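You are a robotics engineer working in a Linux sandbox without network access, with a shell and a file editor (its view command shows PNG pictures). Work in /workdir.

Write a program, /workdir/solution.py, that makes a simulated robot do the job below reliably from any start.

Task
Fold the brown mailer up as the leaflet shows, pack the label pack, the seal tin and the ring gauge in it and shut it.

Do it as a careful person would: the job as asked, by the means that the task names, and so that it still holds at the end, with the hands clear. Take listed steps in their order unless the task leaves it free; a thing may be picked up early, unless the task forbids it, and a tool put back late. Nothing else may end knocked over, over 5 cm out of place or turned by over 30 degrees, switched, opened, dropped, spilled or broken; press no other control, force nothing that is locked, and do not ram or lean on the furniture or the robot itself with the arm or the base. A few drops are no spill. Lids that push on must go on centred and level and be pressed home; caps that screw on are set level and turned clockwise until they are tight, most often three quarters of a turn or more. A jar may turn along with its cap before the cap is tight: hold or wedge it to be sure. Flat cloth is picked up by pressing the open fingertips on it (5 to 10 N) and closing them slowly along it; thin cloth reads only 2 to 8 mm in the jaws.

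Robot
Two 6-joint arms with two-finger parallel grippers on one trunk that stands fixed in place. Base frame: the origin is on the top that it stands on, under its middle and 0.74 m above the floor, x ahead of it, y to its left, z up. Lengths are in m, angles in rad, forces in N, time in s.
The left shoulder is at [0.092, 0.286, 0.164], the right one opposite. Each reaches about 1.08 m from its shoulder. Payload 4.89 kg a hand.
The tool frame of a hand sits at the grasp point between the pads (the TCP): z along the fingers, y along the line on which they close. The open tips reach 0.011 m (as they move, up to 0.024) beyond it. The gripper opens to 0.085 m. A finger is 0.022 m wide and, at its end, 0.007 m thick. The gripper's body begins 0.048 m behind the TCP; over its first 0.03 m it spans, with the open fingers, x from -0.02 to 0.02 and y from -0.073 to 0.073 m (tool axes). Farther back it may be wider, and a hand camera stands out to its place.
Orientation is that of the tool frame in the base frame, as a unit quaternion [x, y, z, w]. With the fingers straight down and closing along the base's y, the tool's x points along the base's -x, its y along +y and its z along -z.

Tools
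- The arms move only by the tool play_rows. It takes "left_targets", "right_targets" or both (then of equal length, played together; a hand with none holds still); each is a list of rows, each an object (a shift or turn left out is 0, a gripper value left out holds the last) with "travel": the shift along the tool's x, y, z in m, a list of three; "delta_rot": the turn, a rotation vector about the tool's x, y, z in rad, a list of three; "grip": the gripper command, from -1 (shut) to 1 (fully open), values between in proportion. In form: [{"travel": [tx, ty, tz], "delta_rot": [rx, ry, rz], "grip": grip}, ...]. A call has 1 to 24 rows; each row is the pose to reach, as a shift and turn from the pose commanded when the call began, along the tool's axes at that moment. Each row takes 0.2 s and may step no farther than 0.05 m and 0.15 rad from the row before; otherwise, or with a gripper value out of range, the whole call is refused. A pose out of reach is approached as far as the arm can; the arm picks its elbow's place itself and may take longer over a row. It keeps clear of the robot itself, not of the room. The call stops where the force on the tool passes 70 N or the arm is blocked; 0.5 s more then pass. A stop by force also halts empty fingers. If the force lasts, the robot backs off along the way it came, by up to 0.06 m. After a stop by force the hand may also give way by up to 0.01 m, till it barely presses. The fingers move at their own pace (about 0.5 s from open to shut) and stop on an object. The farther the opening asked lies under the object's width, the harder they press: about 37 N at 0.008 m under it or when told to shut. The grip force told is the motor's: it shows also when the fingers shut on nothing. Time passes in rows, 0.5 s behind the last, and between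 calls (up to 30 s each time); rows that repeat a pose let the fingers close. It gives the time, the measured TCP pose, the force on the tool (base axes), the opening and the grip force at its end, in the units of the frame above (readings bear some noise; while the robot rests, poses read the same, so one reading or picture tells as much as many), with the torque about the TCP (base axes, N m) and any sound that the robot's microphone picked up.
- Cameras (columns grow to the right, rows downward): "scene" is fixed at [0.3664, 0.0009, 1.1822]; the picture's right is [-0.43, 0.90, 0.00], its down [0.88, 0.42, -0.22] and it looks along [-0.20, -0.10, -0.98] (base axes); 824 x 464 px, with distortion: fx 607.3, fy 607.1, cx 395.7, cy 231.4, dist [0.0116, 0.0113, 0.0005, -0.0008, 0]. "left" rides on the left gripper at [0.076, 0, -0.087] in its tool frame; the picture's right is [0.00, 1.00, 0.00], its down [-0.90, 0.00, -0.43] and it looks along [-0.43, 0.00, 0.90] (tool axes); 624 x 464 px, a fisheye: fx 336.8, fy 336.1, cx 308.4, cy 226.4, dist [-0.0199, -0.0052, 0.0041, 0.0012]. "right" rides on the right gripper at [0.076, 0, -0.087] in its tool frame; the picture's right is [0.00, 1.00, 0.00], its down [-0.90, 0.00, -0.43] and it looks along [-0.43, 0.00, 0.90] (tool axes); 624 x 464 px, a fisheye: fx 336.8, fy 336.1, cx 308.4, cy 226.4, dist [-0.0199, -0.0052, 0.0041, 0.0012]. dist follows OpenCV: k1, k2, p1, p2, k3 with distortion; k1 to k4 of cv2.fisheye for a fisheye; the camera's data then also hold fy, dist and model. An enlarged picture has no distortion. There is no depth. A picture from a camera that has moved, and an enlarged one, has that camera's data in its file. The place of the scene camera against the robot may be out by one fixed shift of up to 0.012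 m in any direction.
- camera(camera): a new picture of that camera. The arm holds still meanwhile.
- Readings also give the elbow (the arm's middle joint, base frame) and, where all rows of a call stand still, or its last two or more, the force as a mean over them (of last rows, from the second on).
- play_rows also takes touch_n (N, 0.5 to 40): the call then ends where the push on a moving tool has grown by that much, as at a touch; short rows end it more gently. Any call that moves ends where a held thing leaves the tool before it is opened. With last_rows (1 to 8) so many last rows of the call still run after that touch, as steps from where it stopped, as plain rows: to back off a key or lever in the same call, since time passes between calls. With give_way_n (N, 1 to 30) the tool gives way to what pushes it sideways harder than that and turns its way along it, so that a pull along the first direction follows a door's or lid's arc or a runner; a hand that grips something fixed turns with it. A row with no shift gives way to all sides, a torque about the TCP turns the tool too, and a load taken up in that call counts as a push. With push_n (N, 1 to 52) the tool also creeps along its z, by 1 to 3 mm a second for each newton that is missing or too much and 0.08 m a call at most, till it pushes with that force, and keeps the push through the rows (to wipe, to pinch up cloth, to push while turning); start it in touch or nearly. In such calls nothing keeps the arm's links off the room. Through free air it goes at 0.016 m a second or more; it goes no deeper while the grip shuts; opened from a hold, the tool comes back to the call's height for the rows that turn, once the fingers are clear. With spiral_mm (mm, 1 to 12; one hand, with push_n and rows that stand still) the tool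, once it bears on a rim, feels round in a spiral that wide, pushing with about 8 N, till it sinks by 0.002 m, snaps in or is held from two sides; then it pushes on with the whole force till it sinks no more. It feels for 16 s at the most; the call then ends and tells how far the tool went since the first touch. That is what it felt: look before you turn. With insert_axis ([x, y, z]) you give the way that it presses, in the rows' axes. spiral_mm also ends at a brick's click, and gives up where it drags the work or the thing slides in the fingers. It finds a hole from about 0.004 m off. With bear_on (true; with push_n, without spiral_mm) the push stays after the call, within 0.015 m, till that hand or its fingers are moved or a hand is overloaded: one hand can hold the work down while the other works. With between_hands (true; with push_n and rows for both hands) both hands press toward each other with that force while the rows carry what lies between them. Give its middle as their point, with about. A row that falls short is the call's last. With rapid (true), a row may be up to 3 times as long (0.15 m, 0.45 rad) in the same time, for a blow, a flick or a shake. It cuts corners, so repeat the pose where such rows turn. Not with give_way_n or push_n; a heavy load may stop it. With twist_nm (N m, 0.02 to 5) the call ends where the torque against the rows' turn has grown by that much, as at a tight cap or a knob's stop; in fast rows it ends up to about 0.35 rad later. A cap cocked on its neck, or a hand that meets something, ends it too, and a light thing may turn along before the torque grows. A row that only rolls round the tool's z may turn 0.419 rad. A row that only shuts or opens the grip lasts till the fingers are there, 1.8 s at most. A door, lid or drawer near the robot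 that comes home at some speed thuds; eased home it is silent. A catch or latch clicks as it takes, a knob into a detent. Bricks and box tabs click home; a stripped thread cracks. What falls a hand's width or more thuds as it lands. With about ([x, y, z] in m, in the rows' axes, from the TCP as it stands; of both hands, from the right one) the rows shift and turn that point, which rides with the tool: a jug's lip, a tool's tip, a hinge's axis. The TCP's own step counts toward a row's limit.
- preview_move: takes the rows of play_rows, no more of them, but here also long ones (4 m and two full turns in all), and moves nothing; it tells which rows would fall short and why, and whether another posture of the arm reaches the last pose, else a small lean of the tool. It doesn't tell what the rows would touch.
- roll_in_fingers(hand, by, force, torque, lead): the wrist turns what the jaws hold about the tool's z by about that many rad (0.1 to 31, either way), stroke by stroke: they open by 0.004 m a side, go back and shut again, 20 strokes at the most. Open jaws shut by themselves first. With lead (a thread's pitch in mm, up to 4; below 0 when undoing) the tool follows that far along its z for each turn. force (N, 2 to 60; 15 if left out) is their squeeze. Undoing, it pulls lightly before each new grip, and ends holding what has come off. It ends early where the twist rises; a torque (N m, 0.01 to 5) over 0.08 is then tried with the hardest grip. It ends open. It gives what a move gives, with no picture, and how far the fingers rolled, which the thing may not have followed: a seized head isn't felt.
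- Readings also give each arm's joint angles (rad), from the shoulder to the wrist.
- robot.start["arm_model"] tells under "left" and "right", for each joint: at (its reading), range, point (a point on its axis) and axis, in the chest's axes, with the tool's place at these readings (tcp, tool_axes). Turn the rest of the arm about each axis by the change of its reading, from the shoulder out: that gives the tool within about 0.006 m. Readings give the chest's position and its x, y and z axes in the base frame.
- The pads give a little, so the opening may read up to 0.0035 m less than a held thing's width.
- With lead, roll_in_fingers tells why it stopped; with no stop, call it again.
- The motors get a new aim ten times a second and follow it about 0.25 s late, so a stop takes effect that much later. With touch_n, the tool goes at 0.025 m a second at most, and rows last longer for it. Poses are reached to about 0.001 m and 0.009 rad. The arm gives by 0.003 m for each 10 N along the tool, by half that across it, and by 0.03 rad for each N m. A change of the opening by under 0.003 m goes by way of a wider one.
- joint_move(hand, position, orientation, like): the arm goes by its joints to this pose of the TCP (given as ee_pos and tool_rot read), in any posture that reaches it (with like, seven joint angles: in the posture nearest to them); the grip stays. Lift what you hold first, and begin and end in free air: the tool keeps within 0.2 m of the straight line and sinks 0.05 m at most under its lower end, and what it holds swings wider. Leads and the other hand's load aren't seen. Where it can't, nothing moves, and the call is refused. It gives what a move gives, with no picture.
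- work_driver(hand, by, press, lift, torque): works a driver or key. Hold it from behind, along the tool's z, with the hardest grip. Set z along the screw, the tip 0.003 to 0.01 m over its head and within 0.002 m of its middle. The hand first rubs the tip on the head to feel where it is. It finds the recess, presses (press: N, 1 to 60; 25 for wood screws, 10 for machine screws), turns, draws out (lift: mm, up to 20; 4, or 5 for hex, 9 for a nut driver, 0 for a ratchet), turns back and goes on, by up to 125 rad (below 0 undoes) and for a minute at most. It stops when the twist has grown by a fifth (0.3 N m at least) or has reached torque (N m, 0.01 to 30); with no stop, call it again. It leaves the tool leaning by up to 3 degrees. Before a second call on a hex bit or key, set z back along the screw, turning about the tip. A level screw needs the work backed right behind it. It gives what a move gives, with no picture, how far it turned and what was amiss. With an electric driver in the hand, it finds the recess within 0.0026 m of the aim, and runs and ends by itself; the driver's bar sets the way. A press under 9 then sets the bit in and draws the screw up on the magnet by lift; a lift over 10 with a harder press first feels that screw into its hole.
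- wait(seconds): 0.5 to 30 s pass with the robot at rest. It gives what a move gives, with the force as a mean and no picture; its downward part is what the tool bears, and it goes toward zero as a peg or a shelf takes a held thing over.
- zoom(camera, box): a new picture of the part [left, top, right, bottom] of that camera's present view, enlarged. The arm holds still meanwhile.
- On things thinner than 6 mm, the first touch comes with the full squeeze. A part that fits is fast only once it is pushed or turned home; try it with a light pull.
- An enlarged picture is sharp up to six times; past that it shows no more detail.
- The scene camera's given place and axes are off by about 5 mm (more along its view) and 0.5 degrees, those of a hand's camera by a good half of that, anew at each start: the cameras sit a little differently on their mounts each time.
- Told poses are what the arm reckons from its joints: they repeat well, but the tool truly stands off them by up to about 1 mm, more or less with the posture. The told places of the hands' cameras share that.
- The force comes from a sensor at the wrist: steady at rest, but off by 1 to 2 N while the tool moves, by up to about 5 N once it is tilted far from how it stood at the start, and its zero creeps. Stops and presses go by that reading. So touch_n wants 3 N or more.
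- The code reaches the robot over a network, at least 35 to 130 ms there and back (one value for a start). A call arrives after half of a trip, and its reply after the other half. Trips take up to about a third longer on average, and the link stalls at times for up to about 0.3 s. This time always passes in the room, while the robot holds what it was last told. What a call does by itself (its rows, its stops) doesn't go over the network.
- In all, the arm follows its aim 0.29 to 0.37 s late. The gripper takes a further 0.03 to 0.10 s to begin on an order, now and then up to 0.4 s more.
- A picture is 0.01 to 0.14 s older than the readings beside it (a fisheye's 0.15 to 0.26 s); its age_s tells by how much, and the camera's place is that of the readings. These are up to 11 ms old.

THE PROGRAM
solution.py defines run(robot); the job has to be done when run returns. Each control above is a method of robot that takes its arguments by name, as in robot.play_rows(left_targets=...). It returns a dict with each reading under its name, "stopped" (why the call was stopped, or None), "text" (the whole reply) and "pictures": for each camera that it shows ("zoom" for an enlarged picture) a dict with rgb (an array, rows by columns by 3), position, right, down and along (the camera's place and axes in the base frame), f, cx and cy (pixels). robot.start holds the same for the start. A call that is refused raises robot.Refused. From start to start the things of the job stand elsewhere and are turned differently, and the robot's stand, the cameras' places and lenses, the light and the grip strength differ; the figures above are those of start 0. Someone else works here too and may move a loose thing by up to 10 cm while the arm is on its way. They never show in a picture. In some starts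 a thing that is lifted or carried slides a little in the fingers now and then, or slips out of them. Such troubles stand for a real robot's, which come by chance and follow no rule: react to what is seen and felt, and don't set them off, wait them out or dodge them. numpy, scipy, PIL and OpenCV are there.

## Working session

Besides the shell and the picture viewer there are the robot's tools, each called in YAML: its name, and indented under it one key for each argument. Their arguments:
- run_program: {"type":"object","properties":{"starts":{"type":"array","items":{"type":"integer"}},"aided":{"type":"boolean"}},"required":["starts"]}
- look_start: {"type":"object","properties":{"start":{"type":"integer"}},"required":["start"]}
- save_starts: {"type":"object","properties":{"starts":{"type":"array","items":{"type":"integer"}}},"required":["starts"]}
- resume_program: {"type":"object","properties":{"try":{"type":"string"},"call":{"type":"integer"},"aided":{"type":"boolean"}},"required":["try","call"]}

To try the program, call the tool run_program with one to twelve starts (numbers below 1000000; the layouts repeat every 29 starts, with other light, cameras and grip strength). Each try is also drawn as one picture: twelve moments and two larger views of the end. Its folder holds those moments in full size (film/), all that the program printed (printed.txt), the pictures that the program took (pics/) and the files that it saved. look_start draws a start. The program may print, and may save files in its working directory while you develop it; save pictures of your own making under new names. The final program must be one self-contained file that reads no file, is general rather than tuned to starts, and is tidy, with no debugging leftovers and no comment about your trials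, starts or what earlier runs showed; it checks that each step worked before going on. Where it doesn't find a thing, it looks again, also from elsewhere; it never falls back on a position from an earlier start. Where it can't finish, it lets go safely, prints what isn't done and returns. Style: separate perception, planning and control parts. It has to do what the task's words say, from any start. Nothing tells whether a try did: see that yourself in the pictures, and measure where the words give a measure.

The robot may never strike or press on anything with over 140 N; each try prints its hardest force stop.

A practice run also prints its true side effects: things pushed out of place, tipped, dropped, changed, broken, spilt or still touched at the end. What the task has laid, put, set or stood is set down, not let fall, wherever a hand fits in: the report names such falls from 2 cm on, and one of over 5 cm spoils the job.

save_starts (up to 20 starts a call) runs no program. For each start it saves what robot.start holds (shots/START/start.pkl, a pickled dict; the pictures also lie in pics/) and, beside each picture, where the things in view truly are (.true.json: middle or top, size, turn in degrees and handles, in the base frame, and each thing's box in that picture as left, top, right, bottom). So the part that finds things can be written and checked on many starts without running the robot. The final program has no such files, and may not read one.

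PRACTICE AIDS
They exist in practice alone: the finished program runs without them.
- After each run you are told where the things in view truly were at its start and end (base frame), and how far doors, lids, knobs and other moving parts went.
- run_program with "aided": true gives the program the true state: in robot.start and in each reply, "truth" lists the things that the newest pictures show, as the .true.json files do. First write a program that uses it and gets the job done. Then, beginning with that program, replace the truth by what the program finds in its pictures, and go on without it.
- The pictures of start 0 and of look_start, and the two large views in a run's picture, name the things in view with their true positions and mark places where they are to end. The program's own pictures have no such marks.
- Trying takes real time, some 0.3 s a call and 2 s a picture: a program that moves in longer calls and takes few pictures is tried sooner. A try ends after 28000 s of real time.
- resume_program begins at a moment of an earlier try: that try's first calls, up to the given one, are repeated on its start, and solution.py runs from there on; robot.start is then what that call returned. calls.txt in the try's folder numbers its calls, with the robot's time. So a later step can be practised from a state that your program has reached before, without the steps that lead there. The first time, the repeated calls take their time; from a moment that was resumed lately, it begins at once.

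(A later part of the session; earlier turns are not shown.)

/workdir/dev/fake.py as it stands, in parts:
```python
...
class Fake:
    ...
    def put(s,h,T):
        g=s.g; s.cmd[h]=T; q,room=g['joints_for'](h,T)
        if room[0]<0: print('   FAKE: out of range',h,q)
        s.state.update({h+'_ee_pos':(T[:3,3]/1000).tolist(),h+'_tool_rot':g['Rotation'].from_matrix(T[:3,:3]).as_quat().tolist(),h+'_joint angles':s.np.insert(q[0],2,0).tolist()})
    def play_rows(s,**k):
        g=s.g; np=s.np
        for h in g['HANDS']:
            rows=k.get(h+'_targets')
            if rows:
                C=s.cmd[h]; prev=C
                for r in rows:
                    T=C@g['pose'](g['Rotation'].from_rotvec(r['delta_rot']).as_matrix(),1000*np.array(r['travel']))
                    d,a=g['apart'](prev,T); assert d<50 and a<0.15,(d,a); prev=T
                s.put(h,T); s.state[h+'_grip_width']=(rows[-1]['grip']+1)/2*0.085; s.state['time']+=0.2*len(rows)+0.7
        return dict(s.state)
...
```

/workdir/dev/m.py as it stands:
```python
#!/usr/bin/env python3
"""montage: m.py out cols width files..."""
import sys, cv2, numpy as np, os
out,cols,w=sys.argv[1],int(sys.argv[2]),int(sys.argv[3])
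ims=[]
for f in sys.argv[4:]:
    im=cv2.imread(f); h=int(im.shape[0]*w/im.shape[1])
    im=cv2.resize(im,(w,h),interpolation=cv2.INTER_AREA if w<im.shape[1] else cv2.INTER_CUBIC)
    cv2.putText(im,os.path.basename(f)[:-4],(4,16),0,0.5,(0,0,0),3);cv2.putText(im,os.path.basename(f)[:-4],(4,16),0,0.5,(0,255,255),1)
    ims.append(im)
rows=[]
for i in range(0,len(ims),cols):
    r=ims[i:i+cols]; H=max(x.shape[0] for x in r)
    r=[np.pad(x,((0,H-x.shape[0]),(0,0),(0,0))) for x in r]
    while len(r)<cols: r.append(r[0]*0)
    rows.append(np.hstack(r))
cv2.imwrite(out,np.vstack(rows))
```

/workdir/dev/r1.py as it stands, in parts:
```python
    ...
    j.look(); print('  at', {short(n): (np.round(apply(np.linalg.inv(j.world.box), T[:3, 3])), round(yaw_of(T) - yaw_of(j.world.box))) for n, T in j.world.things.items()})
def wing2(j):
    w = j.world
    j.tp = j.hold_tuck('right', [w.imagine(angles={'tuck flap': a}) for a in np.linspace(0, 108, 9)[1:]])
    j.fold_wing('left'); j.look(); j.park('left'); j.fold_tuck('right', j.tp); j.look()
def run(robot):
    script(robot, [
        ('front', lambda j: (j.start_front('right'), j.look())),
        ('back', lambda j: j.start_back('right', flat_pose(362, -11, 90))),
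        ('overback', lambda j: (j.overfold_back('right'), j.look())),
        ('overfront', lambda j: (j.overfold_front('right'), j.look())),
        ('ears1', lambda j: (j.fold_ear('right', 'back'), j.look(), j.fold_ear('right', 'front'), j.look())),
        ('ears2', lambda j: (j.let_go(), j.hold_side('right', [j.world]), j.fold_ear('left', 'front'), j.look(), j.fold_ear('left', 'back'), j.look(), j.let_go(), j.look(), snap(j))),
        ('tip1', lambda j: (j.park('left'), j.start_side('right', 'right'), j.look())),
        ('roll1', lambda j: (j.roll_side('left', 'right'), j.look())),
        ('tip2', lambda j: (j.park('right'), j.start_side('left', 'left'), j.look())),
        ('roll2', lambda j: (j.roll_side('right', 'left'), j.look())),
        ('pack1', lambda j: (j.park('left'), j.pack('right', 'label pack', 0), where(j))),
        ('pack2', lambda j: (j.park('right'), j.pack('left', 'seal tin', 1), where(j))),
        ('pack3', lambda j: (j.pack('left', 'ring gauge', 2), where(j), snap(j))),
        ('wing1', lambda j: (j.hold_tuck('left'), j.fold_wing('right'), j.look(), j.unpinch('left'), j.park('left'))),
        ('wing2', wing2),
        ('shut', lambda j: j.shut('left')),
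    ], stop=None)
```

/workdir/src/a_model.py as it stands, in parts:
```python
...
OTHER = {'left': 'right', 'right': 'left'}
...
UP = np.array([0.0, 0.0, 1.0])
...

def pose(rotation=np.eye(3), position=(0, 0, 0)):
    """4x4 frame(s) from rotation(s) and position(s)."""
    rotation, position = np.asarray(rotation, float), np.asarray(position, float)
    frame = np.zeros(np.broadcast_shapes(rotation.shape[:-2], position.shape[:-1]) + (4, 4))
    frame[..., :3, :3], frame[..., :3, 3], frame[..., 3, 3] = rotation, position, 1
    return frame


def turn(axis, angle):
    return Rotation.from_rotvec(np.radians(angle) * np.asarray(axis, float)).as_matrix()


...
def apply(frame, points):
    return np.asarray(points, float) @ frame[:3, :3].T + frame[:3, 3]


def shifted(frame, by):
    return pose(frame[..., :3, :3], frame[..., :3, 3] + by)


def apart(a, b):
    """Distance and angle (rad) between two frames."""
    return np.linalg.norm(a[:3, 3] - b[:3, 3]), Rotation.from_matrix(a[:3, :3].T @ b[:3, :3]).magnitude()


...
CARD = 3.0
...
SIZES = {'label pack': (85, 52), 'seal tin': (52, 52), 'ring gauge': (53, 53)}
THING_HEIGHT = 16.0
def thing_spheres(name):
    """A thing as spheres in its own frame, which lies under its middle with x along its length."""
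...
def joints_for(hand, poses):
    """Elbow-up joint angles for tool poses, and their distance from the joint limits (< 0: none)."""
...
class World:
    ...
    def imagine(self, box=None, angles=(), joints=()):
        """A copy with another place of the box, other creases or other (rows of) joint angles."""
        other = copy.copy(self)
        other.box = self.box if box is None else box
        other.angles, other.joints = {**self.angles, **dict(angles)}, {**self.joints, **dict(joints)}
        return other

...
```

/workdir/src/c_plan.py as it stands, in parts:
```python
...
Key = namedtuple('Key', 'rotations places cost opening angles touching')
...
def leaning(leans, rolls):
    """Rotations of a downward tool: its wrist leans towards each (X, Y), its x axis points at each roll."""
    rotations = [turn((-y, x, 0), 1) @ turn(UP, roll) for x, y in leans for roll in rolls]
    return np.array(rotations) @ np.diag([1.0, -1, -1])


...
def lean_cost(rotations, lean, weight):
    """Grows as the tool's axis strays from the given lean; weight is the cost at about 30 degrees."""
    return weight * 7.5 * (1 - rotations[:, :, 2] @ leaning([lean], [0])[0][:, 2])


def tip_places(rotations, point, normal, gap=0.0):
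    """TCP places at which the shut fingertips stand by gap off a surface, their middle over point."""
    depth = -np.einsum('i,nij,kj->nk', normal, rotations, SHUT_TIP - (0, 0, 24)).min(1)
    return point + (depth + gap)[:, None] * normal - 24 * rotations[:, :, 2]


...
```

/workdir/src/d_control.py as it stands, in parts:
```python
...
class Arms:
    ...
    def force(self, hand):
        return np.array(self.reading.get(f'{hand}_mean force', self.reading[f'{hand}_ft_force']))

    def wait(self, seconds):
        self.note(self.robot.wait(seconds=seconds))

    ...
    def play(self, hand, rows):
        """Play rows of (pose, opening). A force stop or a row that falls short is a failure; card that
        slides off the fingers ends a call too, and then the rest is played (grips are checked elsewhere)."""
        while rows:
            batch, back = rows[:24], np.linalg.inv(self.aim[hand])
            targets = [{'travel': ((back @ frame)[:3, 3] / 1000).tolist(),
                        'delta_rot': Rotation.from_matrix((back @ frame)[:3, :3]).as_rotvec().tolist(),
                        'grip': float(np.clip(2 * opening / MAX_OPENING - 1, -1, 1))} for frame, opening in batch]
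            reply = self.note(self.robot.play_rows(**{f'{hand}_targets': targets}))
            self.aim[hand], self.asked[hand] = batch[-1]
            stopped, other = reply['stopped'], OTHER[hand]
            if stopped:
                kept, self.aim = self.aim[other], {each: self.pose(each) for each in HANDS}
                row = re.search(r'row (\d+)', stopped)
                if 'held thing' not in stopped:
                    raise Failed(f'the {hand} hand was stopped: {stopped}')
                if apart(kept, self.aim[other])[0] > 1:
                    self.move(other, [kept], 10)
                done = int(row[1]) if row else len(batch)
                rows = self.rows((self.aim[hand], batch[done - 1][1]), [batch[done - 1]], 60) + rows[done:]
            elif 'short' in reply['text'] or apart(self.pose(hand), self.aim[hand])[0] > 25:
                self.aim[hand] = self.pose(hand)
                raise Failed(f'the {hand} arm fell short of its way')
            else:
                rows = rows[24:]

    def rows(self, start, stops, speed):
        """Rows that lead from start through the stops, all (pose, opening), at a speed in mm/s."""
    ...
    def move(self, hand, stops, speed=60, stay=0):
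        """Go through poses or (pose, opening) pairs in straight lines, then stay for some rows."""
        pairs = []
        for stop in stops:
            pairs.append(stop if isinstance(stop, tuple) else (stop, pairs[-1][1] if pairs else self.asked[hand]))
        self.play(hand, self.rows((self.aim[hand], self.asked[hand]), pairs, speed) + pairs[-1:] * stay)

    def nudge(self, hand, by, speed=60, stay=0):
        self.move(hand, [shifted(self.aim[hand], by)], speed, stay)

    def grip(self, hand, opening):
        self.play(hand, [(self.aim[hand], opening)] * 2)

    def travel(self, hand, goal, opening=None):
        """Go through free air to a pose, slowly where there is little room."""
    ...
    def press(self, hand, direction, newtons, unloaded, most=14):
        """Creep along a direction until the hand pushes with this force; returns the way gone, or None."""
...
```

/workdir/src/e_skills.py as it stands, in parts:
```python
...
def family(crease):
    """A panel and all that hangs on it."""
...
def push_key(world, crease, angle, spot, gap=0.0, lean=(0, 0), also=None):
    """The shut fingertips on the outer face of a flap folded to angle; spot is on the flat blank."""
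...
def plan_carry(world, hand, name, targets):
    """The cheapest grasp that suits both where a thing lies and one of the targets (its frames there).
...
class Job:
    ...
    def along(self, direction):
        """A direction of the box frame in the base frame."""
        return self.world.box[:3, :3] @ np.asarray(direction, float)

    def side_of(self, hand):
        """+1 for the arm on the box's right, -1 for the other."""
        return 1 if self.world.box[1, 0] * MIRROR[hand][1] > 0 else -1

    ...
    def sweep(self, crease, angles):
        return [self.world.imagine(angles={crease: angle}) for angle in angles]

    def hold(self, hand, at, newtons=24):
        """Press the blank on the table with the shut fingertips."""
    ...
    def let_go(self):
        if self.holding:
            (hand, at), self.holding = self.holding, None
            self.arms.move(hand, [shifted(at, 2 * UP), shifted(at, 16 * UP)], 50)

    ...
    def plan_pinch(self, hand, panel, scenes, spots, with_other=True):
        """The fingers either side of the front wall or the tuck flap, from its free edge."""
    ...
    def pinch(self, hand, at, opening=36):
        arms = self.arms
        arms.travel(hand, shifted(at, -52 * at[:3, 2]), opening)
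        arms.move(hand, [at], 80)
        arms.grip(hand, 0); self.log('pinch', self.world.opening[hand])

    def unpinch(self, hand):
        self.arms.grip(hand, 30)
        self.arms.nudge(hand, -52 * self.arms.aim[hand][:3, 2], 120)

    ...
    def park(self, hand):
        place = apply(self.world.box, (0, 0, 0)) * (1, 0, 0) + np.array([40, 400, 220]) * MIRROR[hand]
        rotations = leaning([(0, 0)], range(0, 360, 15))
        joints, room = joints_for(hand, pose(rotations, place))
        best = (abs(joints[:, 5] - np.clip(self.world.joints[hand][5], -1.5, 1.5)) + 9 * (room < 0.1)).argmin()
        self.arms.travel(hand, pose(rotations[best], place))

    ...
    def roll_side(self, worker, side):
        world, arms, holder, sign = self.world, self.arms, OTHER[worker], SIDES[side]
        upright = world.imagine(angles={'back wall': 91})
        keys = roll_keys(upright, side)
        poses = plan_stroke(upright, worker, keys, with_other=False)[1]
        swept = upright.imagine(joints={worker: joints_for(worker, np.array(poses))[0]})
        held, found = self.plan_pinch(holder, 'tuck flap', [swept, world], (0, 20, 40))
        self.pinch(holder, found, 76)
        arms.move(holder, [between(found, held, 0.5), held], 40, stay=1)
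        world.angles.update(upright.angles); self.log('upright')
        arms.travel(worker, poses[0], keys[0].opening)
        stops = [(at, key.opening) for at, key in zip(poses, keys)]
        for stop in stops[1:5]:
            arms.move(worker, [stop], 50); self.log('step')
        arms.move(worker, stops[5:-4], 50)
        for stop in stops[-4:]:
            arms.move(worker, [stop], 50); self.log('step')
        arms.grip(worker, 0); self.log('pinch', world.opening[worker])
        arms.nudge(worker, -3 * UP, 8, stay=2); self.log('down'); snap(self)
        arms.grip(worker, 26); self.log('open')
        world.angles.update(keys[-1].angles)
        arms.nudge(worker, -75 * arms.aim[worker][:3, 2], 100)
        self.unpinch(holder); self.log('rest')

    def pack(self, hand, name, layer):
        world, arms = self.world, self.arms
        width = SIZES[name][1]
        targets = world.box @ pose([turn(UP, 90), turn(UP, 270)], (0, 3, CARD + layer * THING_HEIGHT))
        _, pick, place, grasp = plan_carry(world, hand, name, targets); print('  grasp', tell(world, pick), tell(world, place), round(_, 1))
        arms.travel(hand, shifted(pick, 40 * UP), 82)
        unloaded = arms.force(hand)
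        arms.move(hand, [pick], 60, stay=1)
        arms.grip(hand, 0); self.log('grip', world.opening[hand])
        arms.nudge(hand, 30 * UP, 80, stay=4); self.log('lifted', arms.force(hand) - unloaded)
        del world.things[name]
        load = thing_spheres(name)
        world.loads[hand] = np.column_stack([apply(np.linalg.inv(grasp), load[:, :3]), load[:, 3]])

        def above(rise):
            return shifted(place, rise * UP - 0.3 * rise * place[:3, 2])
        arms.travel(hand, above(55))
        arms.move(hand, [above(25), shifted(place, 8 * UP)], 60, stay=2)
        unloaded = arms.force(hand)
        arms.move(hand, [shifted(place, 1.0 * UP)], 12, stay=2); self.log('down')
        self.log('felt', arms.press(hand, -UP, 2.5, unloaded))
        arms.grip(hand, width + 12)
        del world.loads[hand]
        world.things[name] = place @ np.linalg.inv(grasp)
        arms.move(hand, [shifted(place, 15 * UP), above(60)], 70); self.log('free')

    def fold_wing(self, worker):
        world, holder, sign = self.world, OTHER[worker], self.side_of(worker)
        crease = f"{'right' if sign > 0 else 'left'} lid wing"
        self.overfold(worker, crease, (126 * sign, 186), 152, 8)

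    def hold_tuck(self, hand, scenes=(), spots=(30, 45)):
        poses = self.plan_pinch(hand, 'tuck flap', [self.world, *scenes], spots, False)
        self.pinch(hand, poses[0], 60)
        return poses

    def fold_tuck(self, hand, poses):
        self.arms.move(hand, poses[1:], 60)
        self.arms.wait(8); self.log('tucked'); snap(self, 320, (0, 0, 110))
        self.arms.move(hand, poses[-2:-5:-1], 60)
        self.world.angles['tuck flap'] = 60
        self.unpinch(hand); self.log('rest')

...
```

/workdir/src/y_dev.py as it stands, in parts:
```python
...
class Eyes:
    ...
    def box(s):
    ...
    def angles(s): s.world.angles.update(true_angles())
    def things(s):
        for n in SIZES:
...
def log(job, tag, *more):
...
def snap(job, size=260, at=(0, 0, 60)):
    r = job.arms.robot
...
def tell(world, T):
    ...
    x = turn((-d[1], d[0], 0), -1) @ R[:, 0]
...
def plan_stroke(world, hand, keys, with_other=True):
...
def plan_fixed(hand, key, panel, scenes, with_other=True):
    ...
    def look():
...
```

```bash
cd /workdir && ls runs/034_start6/pics runs/034_start6/film; head -30 runs/034_start6/printed.txt; dev/m.py /tmp/a.png 2 800 $(ls runs/034_start6/pics/*zoom.png | tail -5 | head -4)
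```

```text
runs/034_start6/film:
00_296s.png
01_330s.png
02_347s.png
03_387s.png
04_393s.png
05_439s.png
06_463s.png
07_516s.png
08_549s.png
09_610s.png
10_645s.png
11_700s.png

runs/034_start6/pics:
201_scene.json
201_scene.png
202_zoom.json
202_zoom.png
284_zoom.json
284_zoom.png
311_zoom.json
311_zoom.png
321_zoom.json
321_zoom.png
323_zoom.json
323_zoom.png
333_zoom.json
333_zoom.png
==  roll2 139
3 369s pinch 2.9 F [0,0,0] [0,0,0] fw=89 bw=91 lfe=90 lbe=88 low=26 rfe=90 rbe=90 row=90 rwt=81 riw=98
4 371s upright F [0,0,0] [0,1,0] 
7 376s step F [1,0,0] [-2,0,0] 
8 377s step F [1,0,0] [-2,0,0] low=36 lwt=2 liw=2
9 378s step F [1,1,0] [-2,1,0] low=44 lwt=4 liw=4
10 380s step F [1,0,0] [-2,1,0] low=53 lwt=7 liw=6
12 386s step F [0,0,0] [-1,0,2] lbe=89 low=89 lwt=98 liw=19
  # 13 play_rows stopped in row 2 (right hand): the held thing left the tool; the commanded pose is now the measured one
14 388s step F [0,0,0] [-1,0,1] liw=38
15 389s step F [-1,0,0] [1,0,1] low=90 liw=59
16 390s step F [-2,0,0] [2,2,12] lwt=70 liw=105
17 392s pinch 9.1 F [-2,0,0] [1,2,12] liw=110
18 393s down F [-1,0,0] [0,2,19] 
21 395s open F [0,0,0] [-1,0,0] lwt=76 liw=103
24 399s rest F [0,0,0] [-2,-1,0] 
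==  pack1 163
  grasp (30,1|-178) (0,-30|90) 5.3
28 415s grip 20.8 F [0,0,0] [0,-1,19] 
29 417s lifted [ 0.3 -0.3  0.2] t F [0,0,0] [0,0,0] 
33 429s down F [0,0,0] [-1,0,-1] 
38 435s felt 4.560714285714286 F [0,0,-1] [-1,0,3] 
40 439s free F [0,0,0] [0,0,0] 
  at {'st': (array([345., 142.,   0.]), 88), 'rg': (array([262., 139.,   0.]), -266), 'lp': (array([-300.,  156.,    0.]), 9)}
==  pack2 179
  grasp (-1,-30|88) (0,-30|90) 1.9
44 448s grip 51.5 F [1,0,0] [0,0,0] 
45 450s lifted [-0.5 -0.  -0.1] F [0,0,0] [0,0,0] 
48 457s down F [0,0,0] [-1,0,0] 
66 480s felt None F [0,0,0] [0,1,0] 
```

View /tmp/a.png

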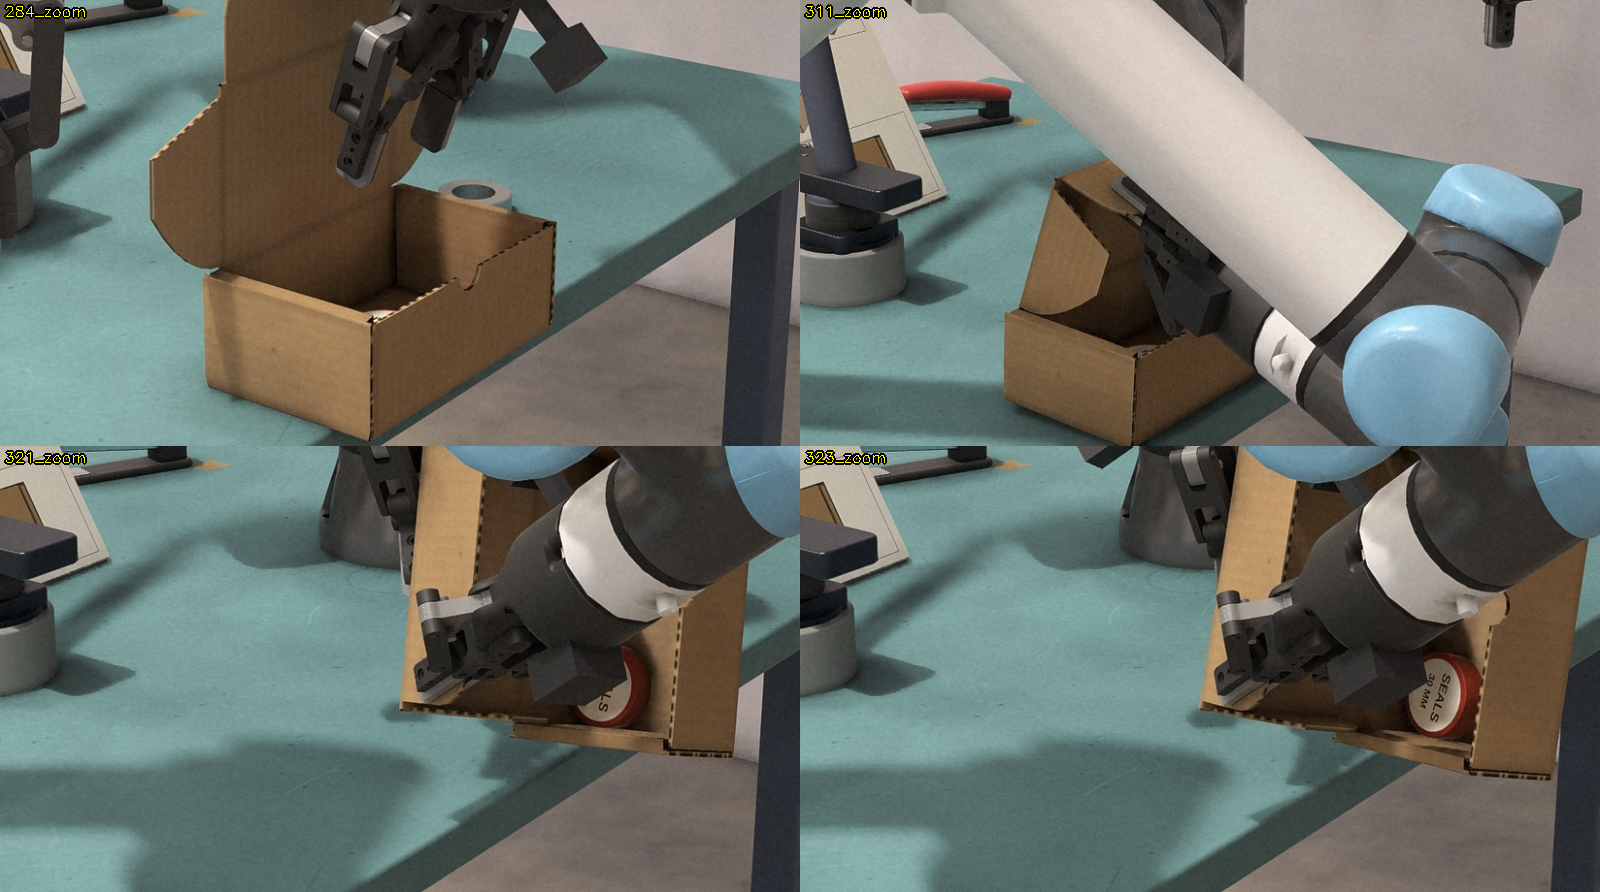

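```bash
cd /workdir
python3 - <<'E'
s=open('src/e_skills.py').read()
a=s.index("    def pack(self"); b=s.index("    def fold_wing(")
s=s[:a]+'''    def pack(self, hand, name, layer):
        for _ in range(5):
            try:
                return self.set_down(hand, name, *self.pick(hand, name, layer))
            except Slipped as trouble:
                print(trouble)
                self.world.loads.pop(hand, None)
                self.arms.nudge(hand, 30 * UP, 80); self.look()

    def pick(self, hand, name, layer):
        world, arms = self.world, self.arms
        targets = world.box @ pose([turn(UP, 90), turn(UP, 270)], (0, 3, CARD + layer * THING_HEIGHT))
        for _ in range(4):
            lay = world.things[name]
            _, pick, place, grasp = plan_carry(world, hand, name, targets); print('  grasp', tell(world, pick), tell(world, place), round(_, 1))
            arms.travel(hand, shifted(pick, 40 * UP), 82)
            self.eyes.things()
            if apart(lay, world.things[name])[0] < 2:
                break
        unloaded = arms.force(hand)
        arms.move(hand, [pick], 60, stay=1)
        arms.grip(hand, 0); self.log('grip', world.opening[hand])
        if abs(world.opening[hand] - SIZES[name][1]) > 4:
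            arms.grip(hand, 82)
            raise Slipped(f'missed the {name}')
        del world.things[name]
        load = thing_spheres(name)
        world.loads[hand] = np.column_stack([apply(np.linalg.inv(grasp), load[:, :3]), load[:, 3]])
        arms.nudge(hand, 30 * UP, 80, stay=4); self.log('lifted', arms.force(hand) - unloaded)
        return place, grasp

    def set_down(self, hand, name, place, grasp):
        world, arms = self.world, self.arms

        def above(rise):
            return shifted(place, rise * UP - 0.3 * rise * place[:3, 2])
        arms.travel(hand, above(55))
        arms.move(hand, [above(25), shifted(place, 8 * UP)], 60, stay=2)
        unloaded = arms.force(hand)
        arms.move(hand, [shifted(place, 1.0 * UP)], 12, stay=2); self.log('down')
        self.log('felt', arms.press(hand, -UP, 2.5, unloaded))
        del world.loads[hand]
        arms.grip(hand, SIZES[name][1] + 12)
        world.things[name] = place @ np.linalg.inv(grasp)
        arms.move(hand, [shifted(place, 15 * UP), above(60)], 70); self.log('free')

    def hold_rim(self, hand, scenes, newtons=16):
        """Press the erected box on the table by the top of a side wall, outside the lid's way."""
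        sign = self.side_of(hand)
        side = 'right' if sign > 0 else 'left'
        rotations = leaning([(sign * x, y) for x in (5, 10, 15) for y in range(-20, 21, 10)], (0, 180))
        places = (sign * 99.0, -5, 70.5) - 24 * rotations[:, :, 2]
        key = Key(rotations, places, lean_cost(rotations, (sign * 12, 0), 2), 0, {}, family(f'{side} outer wall'))
        self.hold(hand, plan_fixed(hand, key, 'floor', scenes, False)[1][0], newtons)

'''+s[b:]
a=s.index("    def fold_tuck(")
s=s[:a]+'''    def fold_tuck(self, hand):
        world, arms = self.world, self.arms
        poses = self.plan_pinch(hand, 'tuck flap', self.sweep('tuck flap', np.linspace(0, 104, 9)), (0, 20, 40))
        self.pinch(hand, poses[0], 60)
        arms.move(hand, poses[1:], 60)
        arms.wait(8); self.log('tucked'); snap(self, 320, (0, 0, 110))
        arms.move(hand, poses[-2:-5:-1], 60)
        world.angles['tuck flap'] = 60
        self.unpinch(hand); self.log('rest')

    def shut(self, presser):
        world, arms, guide = self.world, self.arms, OTHER[presser]
        sign, start = self.side_of(presser), world.angles['lid']

        def on_lid(angle, gap=0.0, y=212, tuck=None):
            return push_key(world, 'lid', angle, (15 * sign, y), gap, (25 * sign, 15), tuck and {'tuck flap': tuck})
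        keys = [on_lid(start - 3, 14)._replace(touching=())] + [on_lid(a) for a in np.linspace(start, 52, 6)]
        more = [on_lid(a, 0, 212, tuck) for a, tuck in ((58, 115), (65, 105), (75, 96), (83, 92), (91, 90))]
        poses = plan_stroke(world, presser, keys + more)[1]
        arms.travel(presser, poses[0], 0)
        arms.move(presser, poses[1:len(keys)], 55, stay=1); self.log('half')
        world.angles['lid'] = 52
        self.let_go()
        rest = world.angles['tuck flap']

        def on_tuck(angle, gap=0.0):
            return push_key(world, 'tuck flap', angle, (0, 279), gap, (-15 * sign, -45))
        swept = world.imagine(joints={presser: joints_for(presser, np.array(poses[len(keys) - 1:len(keys) + 2]))[0]})
        guides = plan_stroke(swept, guide, [on_tuck(rest - 5, 14)._replace(touching=())] + [on_tuck(a) for a in np.linspace(rest, 116, 6)])[1]
        arms.travel(guide, guides[0], 0)
        for at in guides[1:]:
            arms.move(guide, [at], 45, stay=1); self.log('guided')
        snap(self, 260)
        arms.move(presser, poses[len(keys):len(keys) + 2], 30, stay=1); self.log('entered'); snap(self, 260)
        arms.nudge(guide, self.along((-30 * sign, -80, 30)), 80); self.log('away')
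        for at in poses[len(keys) + 2:]:
            arms.move(presser, [at], 30, stay=2); self.log('closing')
        arms.nudge(presser, -3 * UP, 10, stay=2); self.log('home')
        arms.wait(15); self.log('held')
        arms.nudge(presser, 40 * UP, 40, stay=2); self.log('off')
        arms.wait(20); self.log('later'); snap(self, 260)
'''
s=s.replace("""        arms.grip(worker, 26); self.log('open')
        world.angles.update(keys[-1].angles)
        arms.nudge(worker, -75 * arms.aim[worker][:3, 2], 100)
""","""        arms.grip(worker, 26); self.log('open')
        world.angles.update(keys[-1].angles)
        arms.nudge(worker, -75 * arms.aim[worker][:3, 2], 100)
        rotation = arms.aim[worker][:3, :3]
        top = tip_places((world.box[:3, :3].T @ rotation)[None], np.array([sign * 90.0, -10, 71]), UP)[0]
        self.hold(worker, pose(rotation, apply(world.box, top)), 18); self.log('top')
        self.let_go(); self.log('off')
""")
open('src/e_skills.py','w').write(s)
s=open('src/a_model.py').read()
s=s.replace('''def pose(rotation''','''class Slipped(Failed):
    """A thing is not in the fingers."""


def pose(rotation''',1)
open('src/a_model.py','w').write(s)
s=open('src/d_control.py').read()
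s=s.replace('''                if apart(kept''','''                if hand in self.world.loads:
                    raise Slipped(f'a thing slipped out of the {hand} hand')
                if apart(kept''',1)
open('src/d_control.py','w').write(s)
s=open('dev/r1.py').read()
a=s.index("def wing2"); b=s.index("def run")
s=s[:a]+s[b:]
a=s.index("        ('wing1'"); b=s.index("    ], stop")
s=s[:a]+'''        ('wing1', lambda j: (j.hold_tuck('left'), j.fold_wing('right'), j.look(), j.unpinch('left'), j.park('left'))),
        ('wing2', lambda j: (j.hold_tuck('right'), j.fold_wing('left'), j.look(), j.unpinch('right'), j.park('right'))),
        ('tuck', lambda j: (j.hold_rim('left', [j.world] + [j.world.imagine(angles={'lid': a, 'tuck flap': 60}) for a in (25, 52)]), j.fold_tuck('right'), j.look())),
        ('shut', lambda j: j.shut('right')),
'''+s[b:]
open('dev/r1.py','w').write(s)
E
dev/R 034 roll2 dev/r1.py; dev/F 6 2>&1 | tail -40
```

```text
call 139
  grasp (30,1|-178) (0,-30|90) 5.5
missed the label pack
  at {'lp': (array([-276.,  184.,    0.]), 2), 'st': (array([346., 142.,   0.]), 88), 'rg': (array([263., 139.,   0.]), -266)}
==  pack2 192
  grasp (-1,-30|88) (0,-30|90) 1.9
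missed the seal tin
  grasp (-1,-30|88) (0,-30|90) 1.9
missed the seal tin
  grasp (-1,-30|88) (0,-30|90) 1.9
missed the seal tin
  grasp (-1,-30|88) (0,-30|90) 1.9
missed the seal tin
  grasp (-1,-30|88) (0,-30|90) 1.9
missed the seal tin
  at {'lp': (array([-276.,  184.,    0.]), 2), 'st': (array([346., 142.,   0.]), 88), 'rg': (array([263., 139.,   0.]), -266)}
==  pack3 218
  grasp (7,-19|-71) (0,-20|-90) 1.4
missed the ring gauge
  grasp (7,-19|-71) (0,-20|-90) 1.4
missed the ring gauge
  grasp (7,-19|-71) (0,-20|-90) 1.4
missed the ring gauge
  grasp (7,-19|-71) (0,-20|-90) 1.4
missed the ring gauge
  grasp (7,-19|-71) (0,-20|-90) 1.4
missed the ring gauge
  at {'lp': (array([-276.,  184.,    0.]), 2), 'st': (array([346., 142.,   0.]), 88), 'rg': (array([263., 139.,   0.]), -266)}
==  wing1 245
  fixed left tuck flap 1.3 (10,-2|0) [ 45.  52. 207.]
  plan right 21.4 (-20,10|60) (-20,0|60) (-20,-10|60)
==  wing2 257
  fixed right tuck flap 0.8 (-10,-2|0) [-45.  52. 207.]
  plan left 21.6 (20,10|120) (20,0|120) (20,-10|120)
==  tuck 268
  fixed left floor 0.5 (15,0|180) [99. -5. 70.]
  fixed right tuck flap 0.5 (0,-1|0) [-40.  52. 207.]
==  shut 280
  plan right 5.1 (-20,20|60)
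  plan left 7.4 (40,-50|180) (50,-50|-165)
cpu 29.2
```

```bash
cd /workdir && python3 - <<'E'
s=open('dev/fake.py').read()
s=s.replace("""s.put(h,T); s.state[h+'_grip_width']=(rows[-1]['grip']+1)/2*0.085;""","""s.put(h,T); w=(rows[-1]['grip']+1)/2*0.085; was=s.state[h+'_grip_width']; s.state[h+'_grip_width']=0.052 if w==0 and (was==0.052 or was>0.08 and T[2,3]<45) else w;""")
open('dev/fake.py','w').write(s)
E
dev/F 6 2>&1 | tail -22
```

```text
==  pack1 166
  grasp (30,1|-178) (0,-30|90) 5.5
  at {'st': (array([346., 142.,   0.]), 88), 'rg': (array([263., 139.,   0.]), -266), 'lp': (array([0., 3., 3.]), -90)}
==  pack2 177
  grasp (-1,-30|88) (0,-30|90) 1.9
  at {'rg': (array([263., 139.,   0.]), -266), 'lp': (array([-276.,  184.,    0.]), 2), 'st': (array([ 0.,  3., 19.]), -90)}
==  pack3 187
  grasp (7,-19|-71) (0,-20|-90) 1.4
  at {'lp': (array([-276.,  184.,    0.]), 2), 'st': (array([346., 142.,   0.]), 88), 'rg': (array([ 0.,  3., 35.]), -90)}
==  wing1 198
  fixed left tuck flap 0.9 (0,-2|0) [ 45.  52. 207.]
  plan right 20.6 (-20,10|60) (-20,0|60) (-20,-10|60)
==  wing2 210
  fixed right tuck flap 0.8 (-10,-2|0) [-45.  52. 207.]
  plan left 21.6 (20,10|120) (20,0|120) (20,-10|120)
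==  tuck 221
  fixed left floor 0.5 (15,0|180) [99. -5. 70.]
  fixed right tuck flap 0.5 (0,-1|0) [-40.  52. 207.]
==  shut 233
  plan right 5.1 (-20,20|60)
  plan left 7.4 (40,-50|180) (50,-50|-165)
cpu 26.9
```

resume_program:
  try: "runs/033_start6"
  call: 139
  aided: true

```text
start 6: the program ran to its end; ended at 698 s after 137 calls; force stops 0; side effects: sample mailer lid is still touched; picture: runs/035_start6/film.png
truly, at the start (base frame, m): brown mailer middle [0.318, -0.011, 0.002], turned 90.0 degrees; label pack middle [0.184, -0.286, 0.008], turned 92.0 degrees; brown mailer inside top [0.314, -0.011, 0.003], turned 90.0 degrees; seal tin middle [0.226, 0.336, 0.008], turned 178.0 degrees; ring gauge middle [0.229, 0.253, 0.008], turned -176.0 degrees; brown mailer left front ear middle [0.406, -0.127, 0.002], turned to -0.0 degrees (shut 90.0, open 0.0); brown mailer front wall middle [0.408, -0.012, 0.002], turned to -0.0 degrees (shut 90.0, open 0.0); brown mailer left wall top middle [0.317, -0.175, 0.002], turned to 0.0 degrees (shut 90.0, open 0.0); brown mailer left outer wall middle [0.317, -0.138, 0.002], turned to -0.0 degrees (shut 90.0, open 0.0); brown mailer left inner wall middle [0.317, -0.211, 0.002], turned to 0.0 degrees (shut 90.0, open 0.0); brown mailer right front ear middle [0.408, 0.103, 0.002], turned to -0.0 degrees (shut 90.0, open 0.0); brown mailer right inner wall middle [0.32, 0.189, 0.002], turned to 0.0 degrees (shut 90.0, open 0.0); brown mailer left back ear middle [0.229, -0.126, 0.002], turned to 0.0 degrees (shut 90.0, open 0.0); brown mailer right wall top middle [0.319, 0.153, 0.002], turned to 0.0 degrees (shut 90.0, open 0.0); brown mailer right outer wall middle [0.319, 0.116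, 0.002], turned to -0.0 degrees (shut 90.0, open 0.0); brown mailer back wall middle [0.228, -0.01, 0.002], turned to -0.0 degrees (shut 90.0, open 0.0)
truly, at the end (base frame, m): brown mailer middle [0.358, -0.017, 0.002], turned 102.0 degrees; brown mailer inside top [0.354, -0.017, 0.003], turned 102.0 degrees; seal tin middle [0.355, -0.017, 0.027], turned 177.0 degrees; ring gauge middle [0.356, -0.016, 0.043], turned 177.0 degrees; brown mailer tuck flap middle [0.43, -0.001, 0.095], turned to 48.3 degrees (shut 90.0, open 0.0); brown mailer lid middle [0.354, -0.017, 0.089], turned to 67.3 degrees (shut 90.0, open 0.0); brown mailer left lid wing middle [0.38, -0.095, 0.066], turned to 92.0 degrees (shut 90.0, open 0.0); brown mailer left wall top middle [0.377, -0.105, 0.069], turned to 84.2 degrees (shut 90.0, open 0.0); brown mailer front wall middle [0.413, -0.005, 0.035], turned to 90.9 degrees (shut 90.0, open 0.0); brown mailer left front ear middle [0.407, -0.098, 0.033], turned to 89.5 degrees (shut 90.0, open 0.0); brown mailer left inner wall middle [0.376, -0.101, 0.036], turned to 95.1 degrees (shut 90.0, open 0.0); brown mailer left outer wall middle [0.377, -0.108, 0.035], turned to 89.6 degrees (shut 90.0, open 0.0); brown mailer right lid wing middle [0.346, 0.065, 0.066], turned to 90.5 degrees (shut 90.0, open 0.0); brown mailer back wall middle [0.303, -0.028, 0.035], turned to 91.1 degrees (shut 90.0, open 0.0); brown mailer right wall top middle [0.339, 0.072, 0.069], turned to 81.5 degrees (shut 90.0, open 0.0); brown mailer left back ear middle [0.346, -0.111, 0.033], turned to 89.5 degrees (shut 90.0, open 0.0)
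truly, parts that move: brown mailer left front ear turns from 90 (shut) to 0 (open) degrees: -0 at the start, -0 to 90 on the way, 89.5 at the end; brown mailer front wall turns from 90 (shut) to 0 (open) degrees: -0 at the start, -0 to 91 on the way, 90.9 at the end; brown mailer left wall top turns from 90 (shut) to 0 (open) degrees: 0 at the start, 0 to 99.1 on the way, 84.2 at the end; brown mailer left outer wall turns from 90 (shut) to 0 (open) degrees: -0 at the start, -0 to 90.4 on the way, 89.6 at the end; brown mailer left inner wall turns from 90 (shut) to 0 (open) degrees: 0 at the start, 0 to 110 on the way, 95.1 at the end; brown mailer right front ear turns from 90 (shut) to 0 (open) degrees: -0 at the start, -0 to 89.6 on the way, 89.6 at the end; brown mailer right inner wall turns from 90 (shut) to 0 (open) degrees: 0 at the start, 0 to 98.1 on the way, 97.9 at the end; brown mailer left back ear turns from 90 (shut) to 0 (open) degrees: 0 at the start, 0 to 90 on the way, 89.5 at the end
 grip 51.2 F [0,0,0] [0,0,0] 
49 450s lifted [-0.4 -0.1 -0.4] F [0,0,0] [0,0,0] 
  # 50 play_rows stopped in row 10 (left hand): the held thing left the tool; the commanded pose is now the measured one
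a thing slipped out of the left hand
  grasp (3,-15|-78) (0,-15|-90) 0.8
55 466s grip 51.5 F [0,0,0] [0,1,0] 
56 468s lifted [-0.   0.2 -0. ] t F [0,0,0] [0,1,-1] 
59 475s down F [0,0,0] [0,1,0] 
61 478s felt 1.7857142857142856 F [1,1,3] [0,1,0] 
63 481s free F [0,0,0] [0,1,0] 
  at {'rg': (array([263., 139.,   0.]), -266), 'lp': (array([-1.,  2.,  3.]), -90), 'st': (array([ 1.,  4., 19.]), 75)}
==  pack3 202
  grasp (7,-19|-71) (0,-20|-90) 1.4
66 488s grip 51.2 F [0,0,1] [0,0,0] 
67 490s lifted [-0.2  0.1 -1.2] t F [0,0,-1] [0,1,0] 
70 497s down F [0,0,-2] [-1,1,0] 
73 501s felt 2.6392857142857142 F [0,1,3] [-1,1,0] 
75 505s free F [0,0,0] [0,1,-1] 
  at {'lp': (array([-1.,  2.,  3.]), -90), 'st': (array([ 1.,  4., 19.]), 75), 'rg': (array([ 1.,  3., 35.]), 75)}
==  wing1 215
80 514s pinch 2.9 F [0,0,0] [0,0,0] 
84 540s over F [2,0,0] [-2,0,0] tf=2 llw=155 box [ 0 -4  2] 0 0
85 542s rest F [1,0,0] [0,1,0] llw=92 box [ 0 -4  2] 0 0
==  wing2 227
91 554s pinch 3.1 F [0,0,0] [-1,1,0] 
95 579s over F [1,0,0] [-2,1,-1] rlw=153 box [ 0 -2  2] 0 0
96 581s rest F [0,0,0] [-2,1,0] rlw=91
==  tuck 238
107 601s pinch 2.9 F [0,3,18] [0,2,0] tf=0
109 614s tucked F [0,2,18] [-4,-3,2] tf=103
113 618s rest F [0,2,17] [-2,-1,-1] tf=60
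==  shut 252
117 635s half F [-1,1,17] [1,4,1] lid=46 box [-2 -8  2] 4 0
120 644s guided F [0,1,2] [0,2,0] tf=73 box [-2 -8  2] 4 0
121 646s guided F [0,0,2] [0,2,0] lid=48 tf=81 box [-2 -8  2] 4 0
122 647s guided F [0,0,3] [0,2,0] tf=92 box [-2 -8  2] 4 0
123 648s guided F [0,-1,2] [0,3,1] lid=50 tf=94 box [-2  0  2] 5 0
124 649s guided F [0,-1,2] [-1,2,1] tf=101 box [-3  4  2] 6 0
125 650s guided F [0,-1,2] [0,4,1] lid=53 box [-5 12  2] 10 0
127 652s entered F [0,-2,1] [0,2,3] lid=65 tf=86 box [-7 14  2] 12 0
129 654s away F [0,1,1] [0,3,2] tf=60 box [-7 14  2] 12 0
130 656s closing F [0,1,1] [0,3,2] lid=75 box [-7 14  2] 12 0
131 657s closing F [0,1,1] [0,2,3] lid=82 box [-7 14  2] 12 0
132 659s closing F [0,1,1] [0,5,11] lid=86 tf=42 box [-7 14  2] 12 0
133 660s home F [0,1,1] [-2,4,16] tf=35 box [-7 14  2] 12 0
134 676s held F [0,1,1] [-1,4,15]  box [-7 14  2] 12 0
135 678s off F [0,1,1] [0,2,0] fw=91 lid=67 tf=48 box [-7 14  2] 12 0
136 698s later F [0,1,1] [0,2,0]  box [-7 14  2] 12 0
137 698s end F [0,1,1] [0,2,0]  box [-7 14  2] 12 0
```

```bash
cd /workdir && head -42 runs/035_start6/printed.txt; ls runs/035_start6 runs/035_start6/pics; dev/m.py /tmp/a.png 2 800 $(ls runs/035_start6/pics/*zoom.png | tail -4)
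```

```text
==  roll2 139
3 369s pinch 2.9 F [0,0,0] [0,0,0] fw=89 bw=91 lfe=90 lbe=88 low=26 rfe=90 rbe=90 row=90 rwt=81 riw=98
4 371s upright F [0,0,0] [0,1,0] 
7 376s step F [1,1,0] [-2,1,0] 
8 377s step F [0,0,0] [-1,1,0] low=36 lwt=2 liw=2
9 378s step F [1,0,0] [-2,1,0] low=45 lwt=4 liw=3
10 379s step F [1,0,0] [-2,1,0] low=53 lwt=7 liw=6
12 385s step F [1,0,0] [-2,-1,3] lbe=89 low=88 lwt=99 liw=20
13 386s step F [0,0,0] [0,-1,1] low=90 liw=39
14 387s step F [0,0,0] [-1,0,0] liw=60
15 388s step F [-2,0,0] [6,0,12] lwt=74 liw=99
16 389s pinch 9.1 F [0,0,0] [1,0,12] lwt=70 liw=110
17 391s down F [0,0,0] [0,2,19] 
20 393s open F [0,0,0] [-1,0,0] lwt=76 liw=103
  # 25 play_rows heard: click, click
26 401s top F [0,0,0] [0,2,17] lwt=84 liw=95
27 403s off F [0,0,0] [-1,0,-1] 
29 405s rest F [0,0,0] [-1,0,-1] 
==  pack1 168
  grasp (30,1|-178) (0,-30|90) 5.3
  grasp (30,1|-178) (0,-30|90) 5.6
34 419s grip 52.0 F [0,0,0] [0,0,1] 
35 421s lifted [-0.3  0.2 -0. ] t F [0,0,0] [0,0,0] 
39 432s down F [0,0,-1] [-1,-1,-1] 
42 436s felt 2.4000000000000004 F [0,0,-1] [-1,-1,2] 
44 439s free F [0,0,-1] [0,-1,-1] 
  at {'st': (array([346., 142.,   0.]), 88), 'rg': (array([263., 139.,   0.]), -266), 'lp': (array([-1.,  2.,  3.]), -90)}
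==  pack2 183
  grasp (-1,-30|88) (0,-30|90) 1.9
48 449s grip 51.2 F [0,0,0] [0,0,0] 
49 450s lifted [-0.4 -0.1 -0.4] F [0,0,0] [0,0,0] 
  # 50 play_rows stopped in row 10 (left hand): the held thing left the tool; the commanded pose is now the measured one
a thing slipped out of the left hand
  grasp (3,-15|-78) (0,-15|-90) 0.8
55 466s grip 51.5 F [0,0,0] [0,1,0] 
56 468s lifted [-0.   0.2 -0. ] t F [0,0,0] [0,1,-1] 
59 475s down F [0,0,0] [0,1,0] 
61 478s felt 1.7857142857142856 F [1,1,3] [0,1,0] 
63 481s free F [0,0,0] [0,1,0] 
  at {'rg': (array([263., 139.,   0.]), -266), 'lp': (array([-1.,  2.,  3.]), -90), 'st': (array([ 1.,  4., 19.]), 75)}
==  pack3 202
  grasp (7,-19|-71) (0,-20|-90) 1.4
runs/035_start6:
calls.txt
film
film.png
pics
printed.txt
solution.py
state_pack1.pkl
state_pack2.pkl
state_pack3.pkl
state_roll2.pkl
state_shut.pkl
state_tuck.pkl
state_wing1.pkl
state_wing2.pkl

runs/035_start6/pics:
200_scene.json
200_scene.png
201_zoom.json
201_zoom.png
262_zoom.json
262_zoom.png
300_zoom.json
300_zoom.png
317_zoom.json
317_zoom.png
319_zoom.json
319_zoom.png
329_zoom.json
329_zoom.png
```

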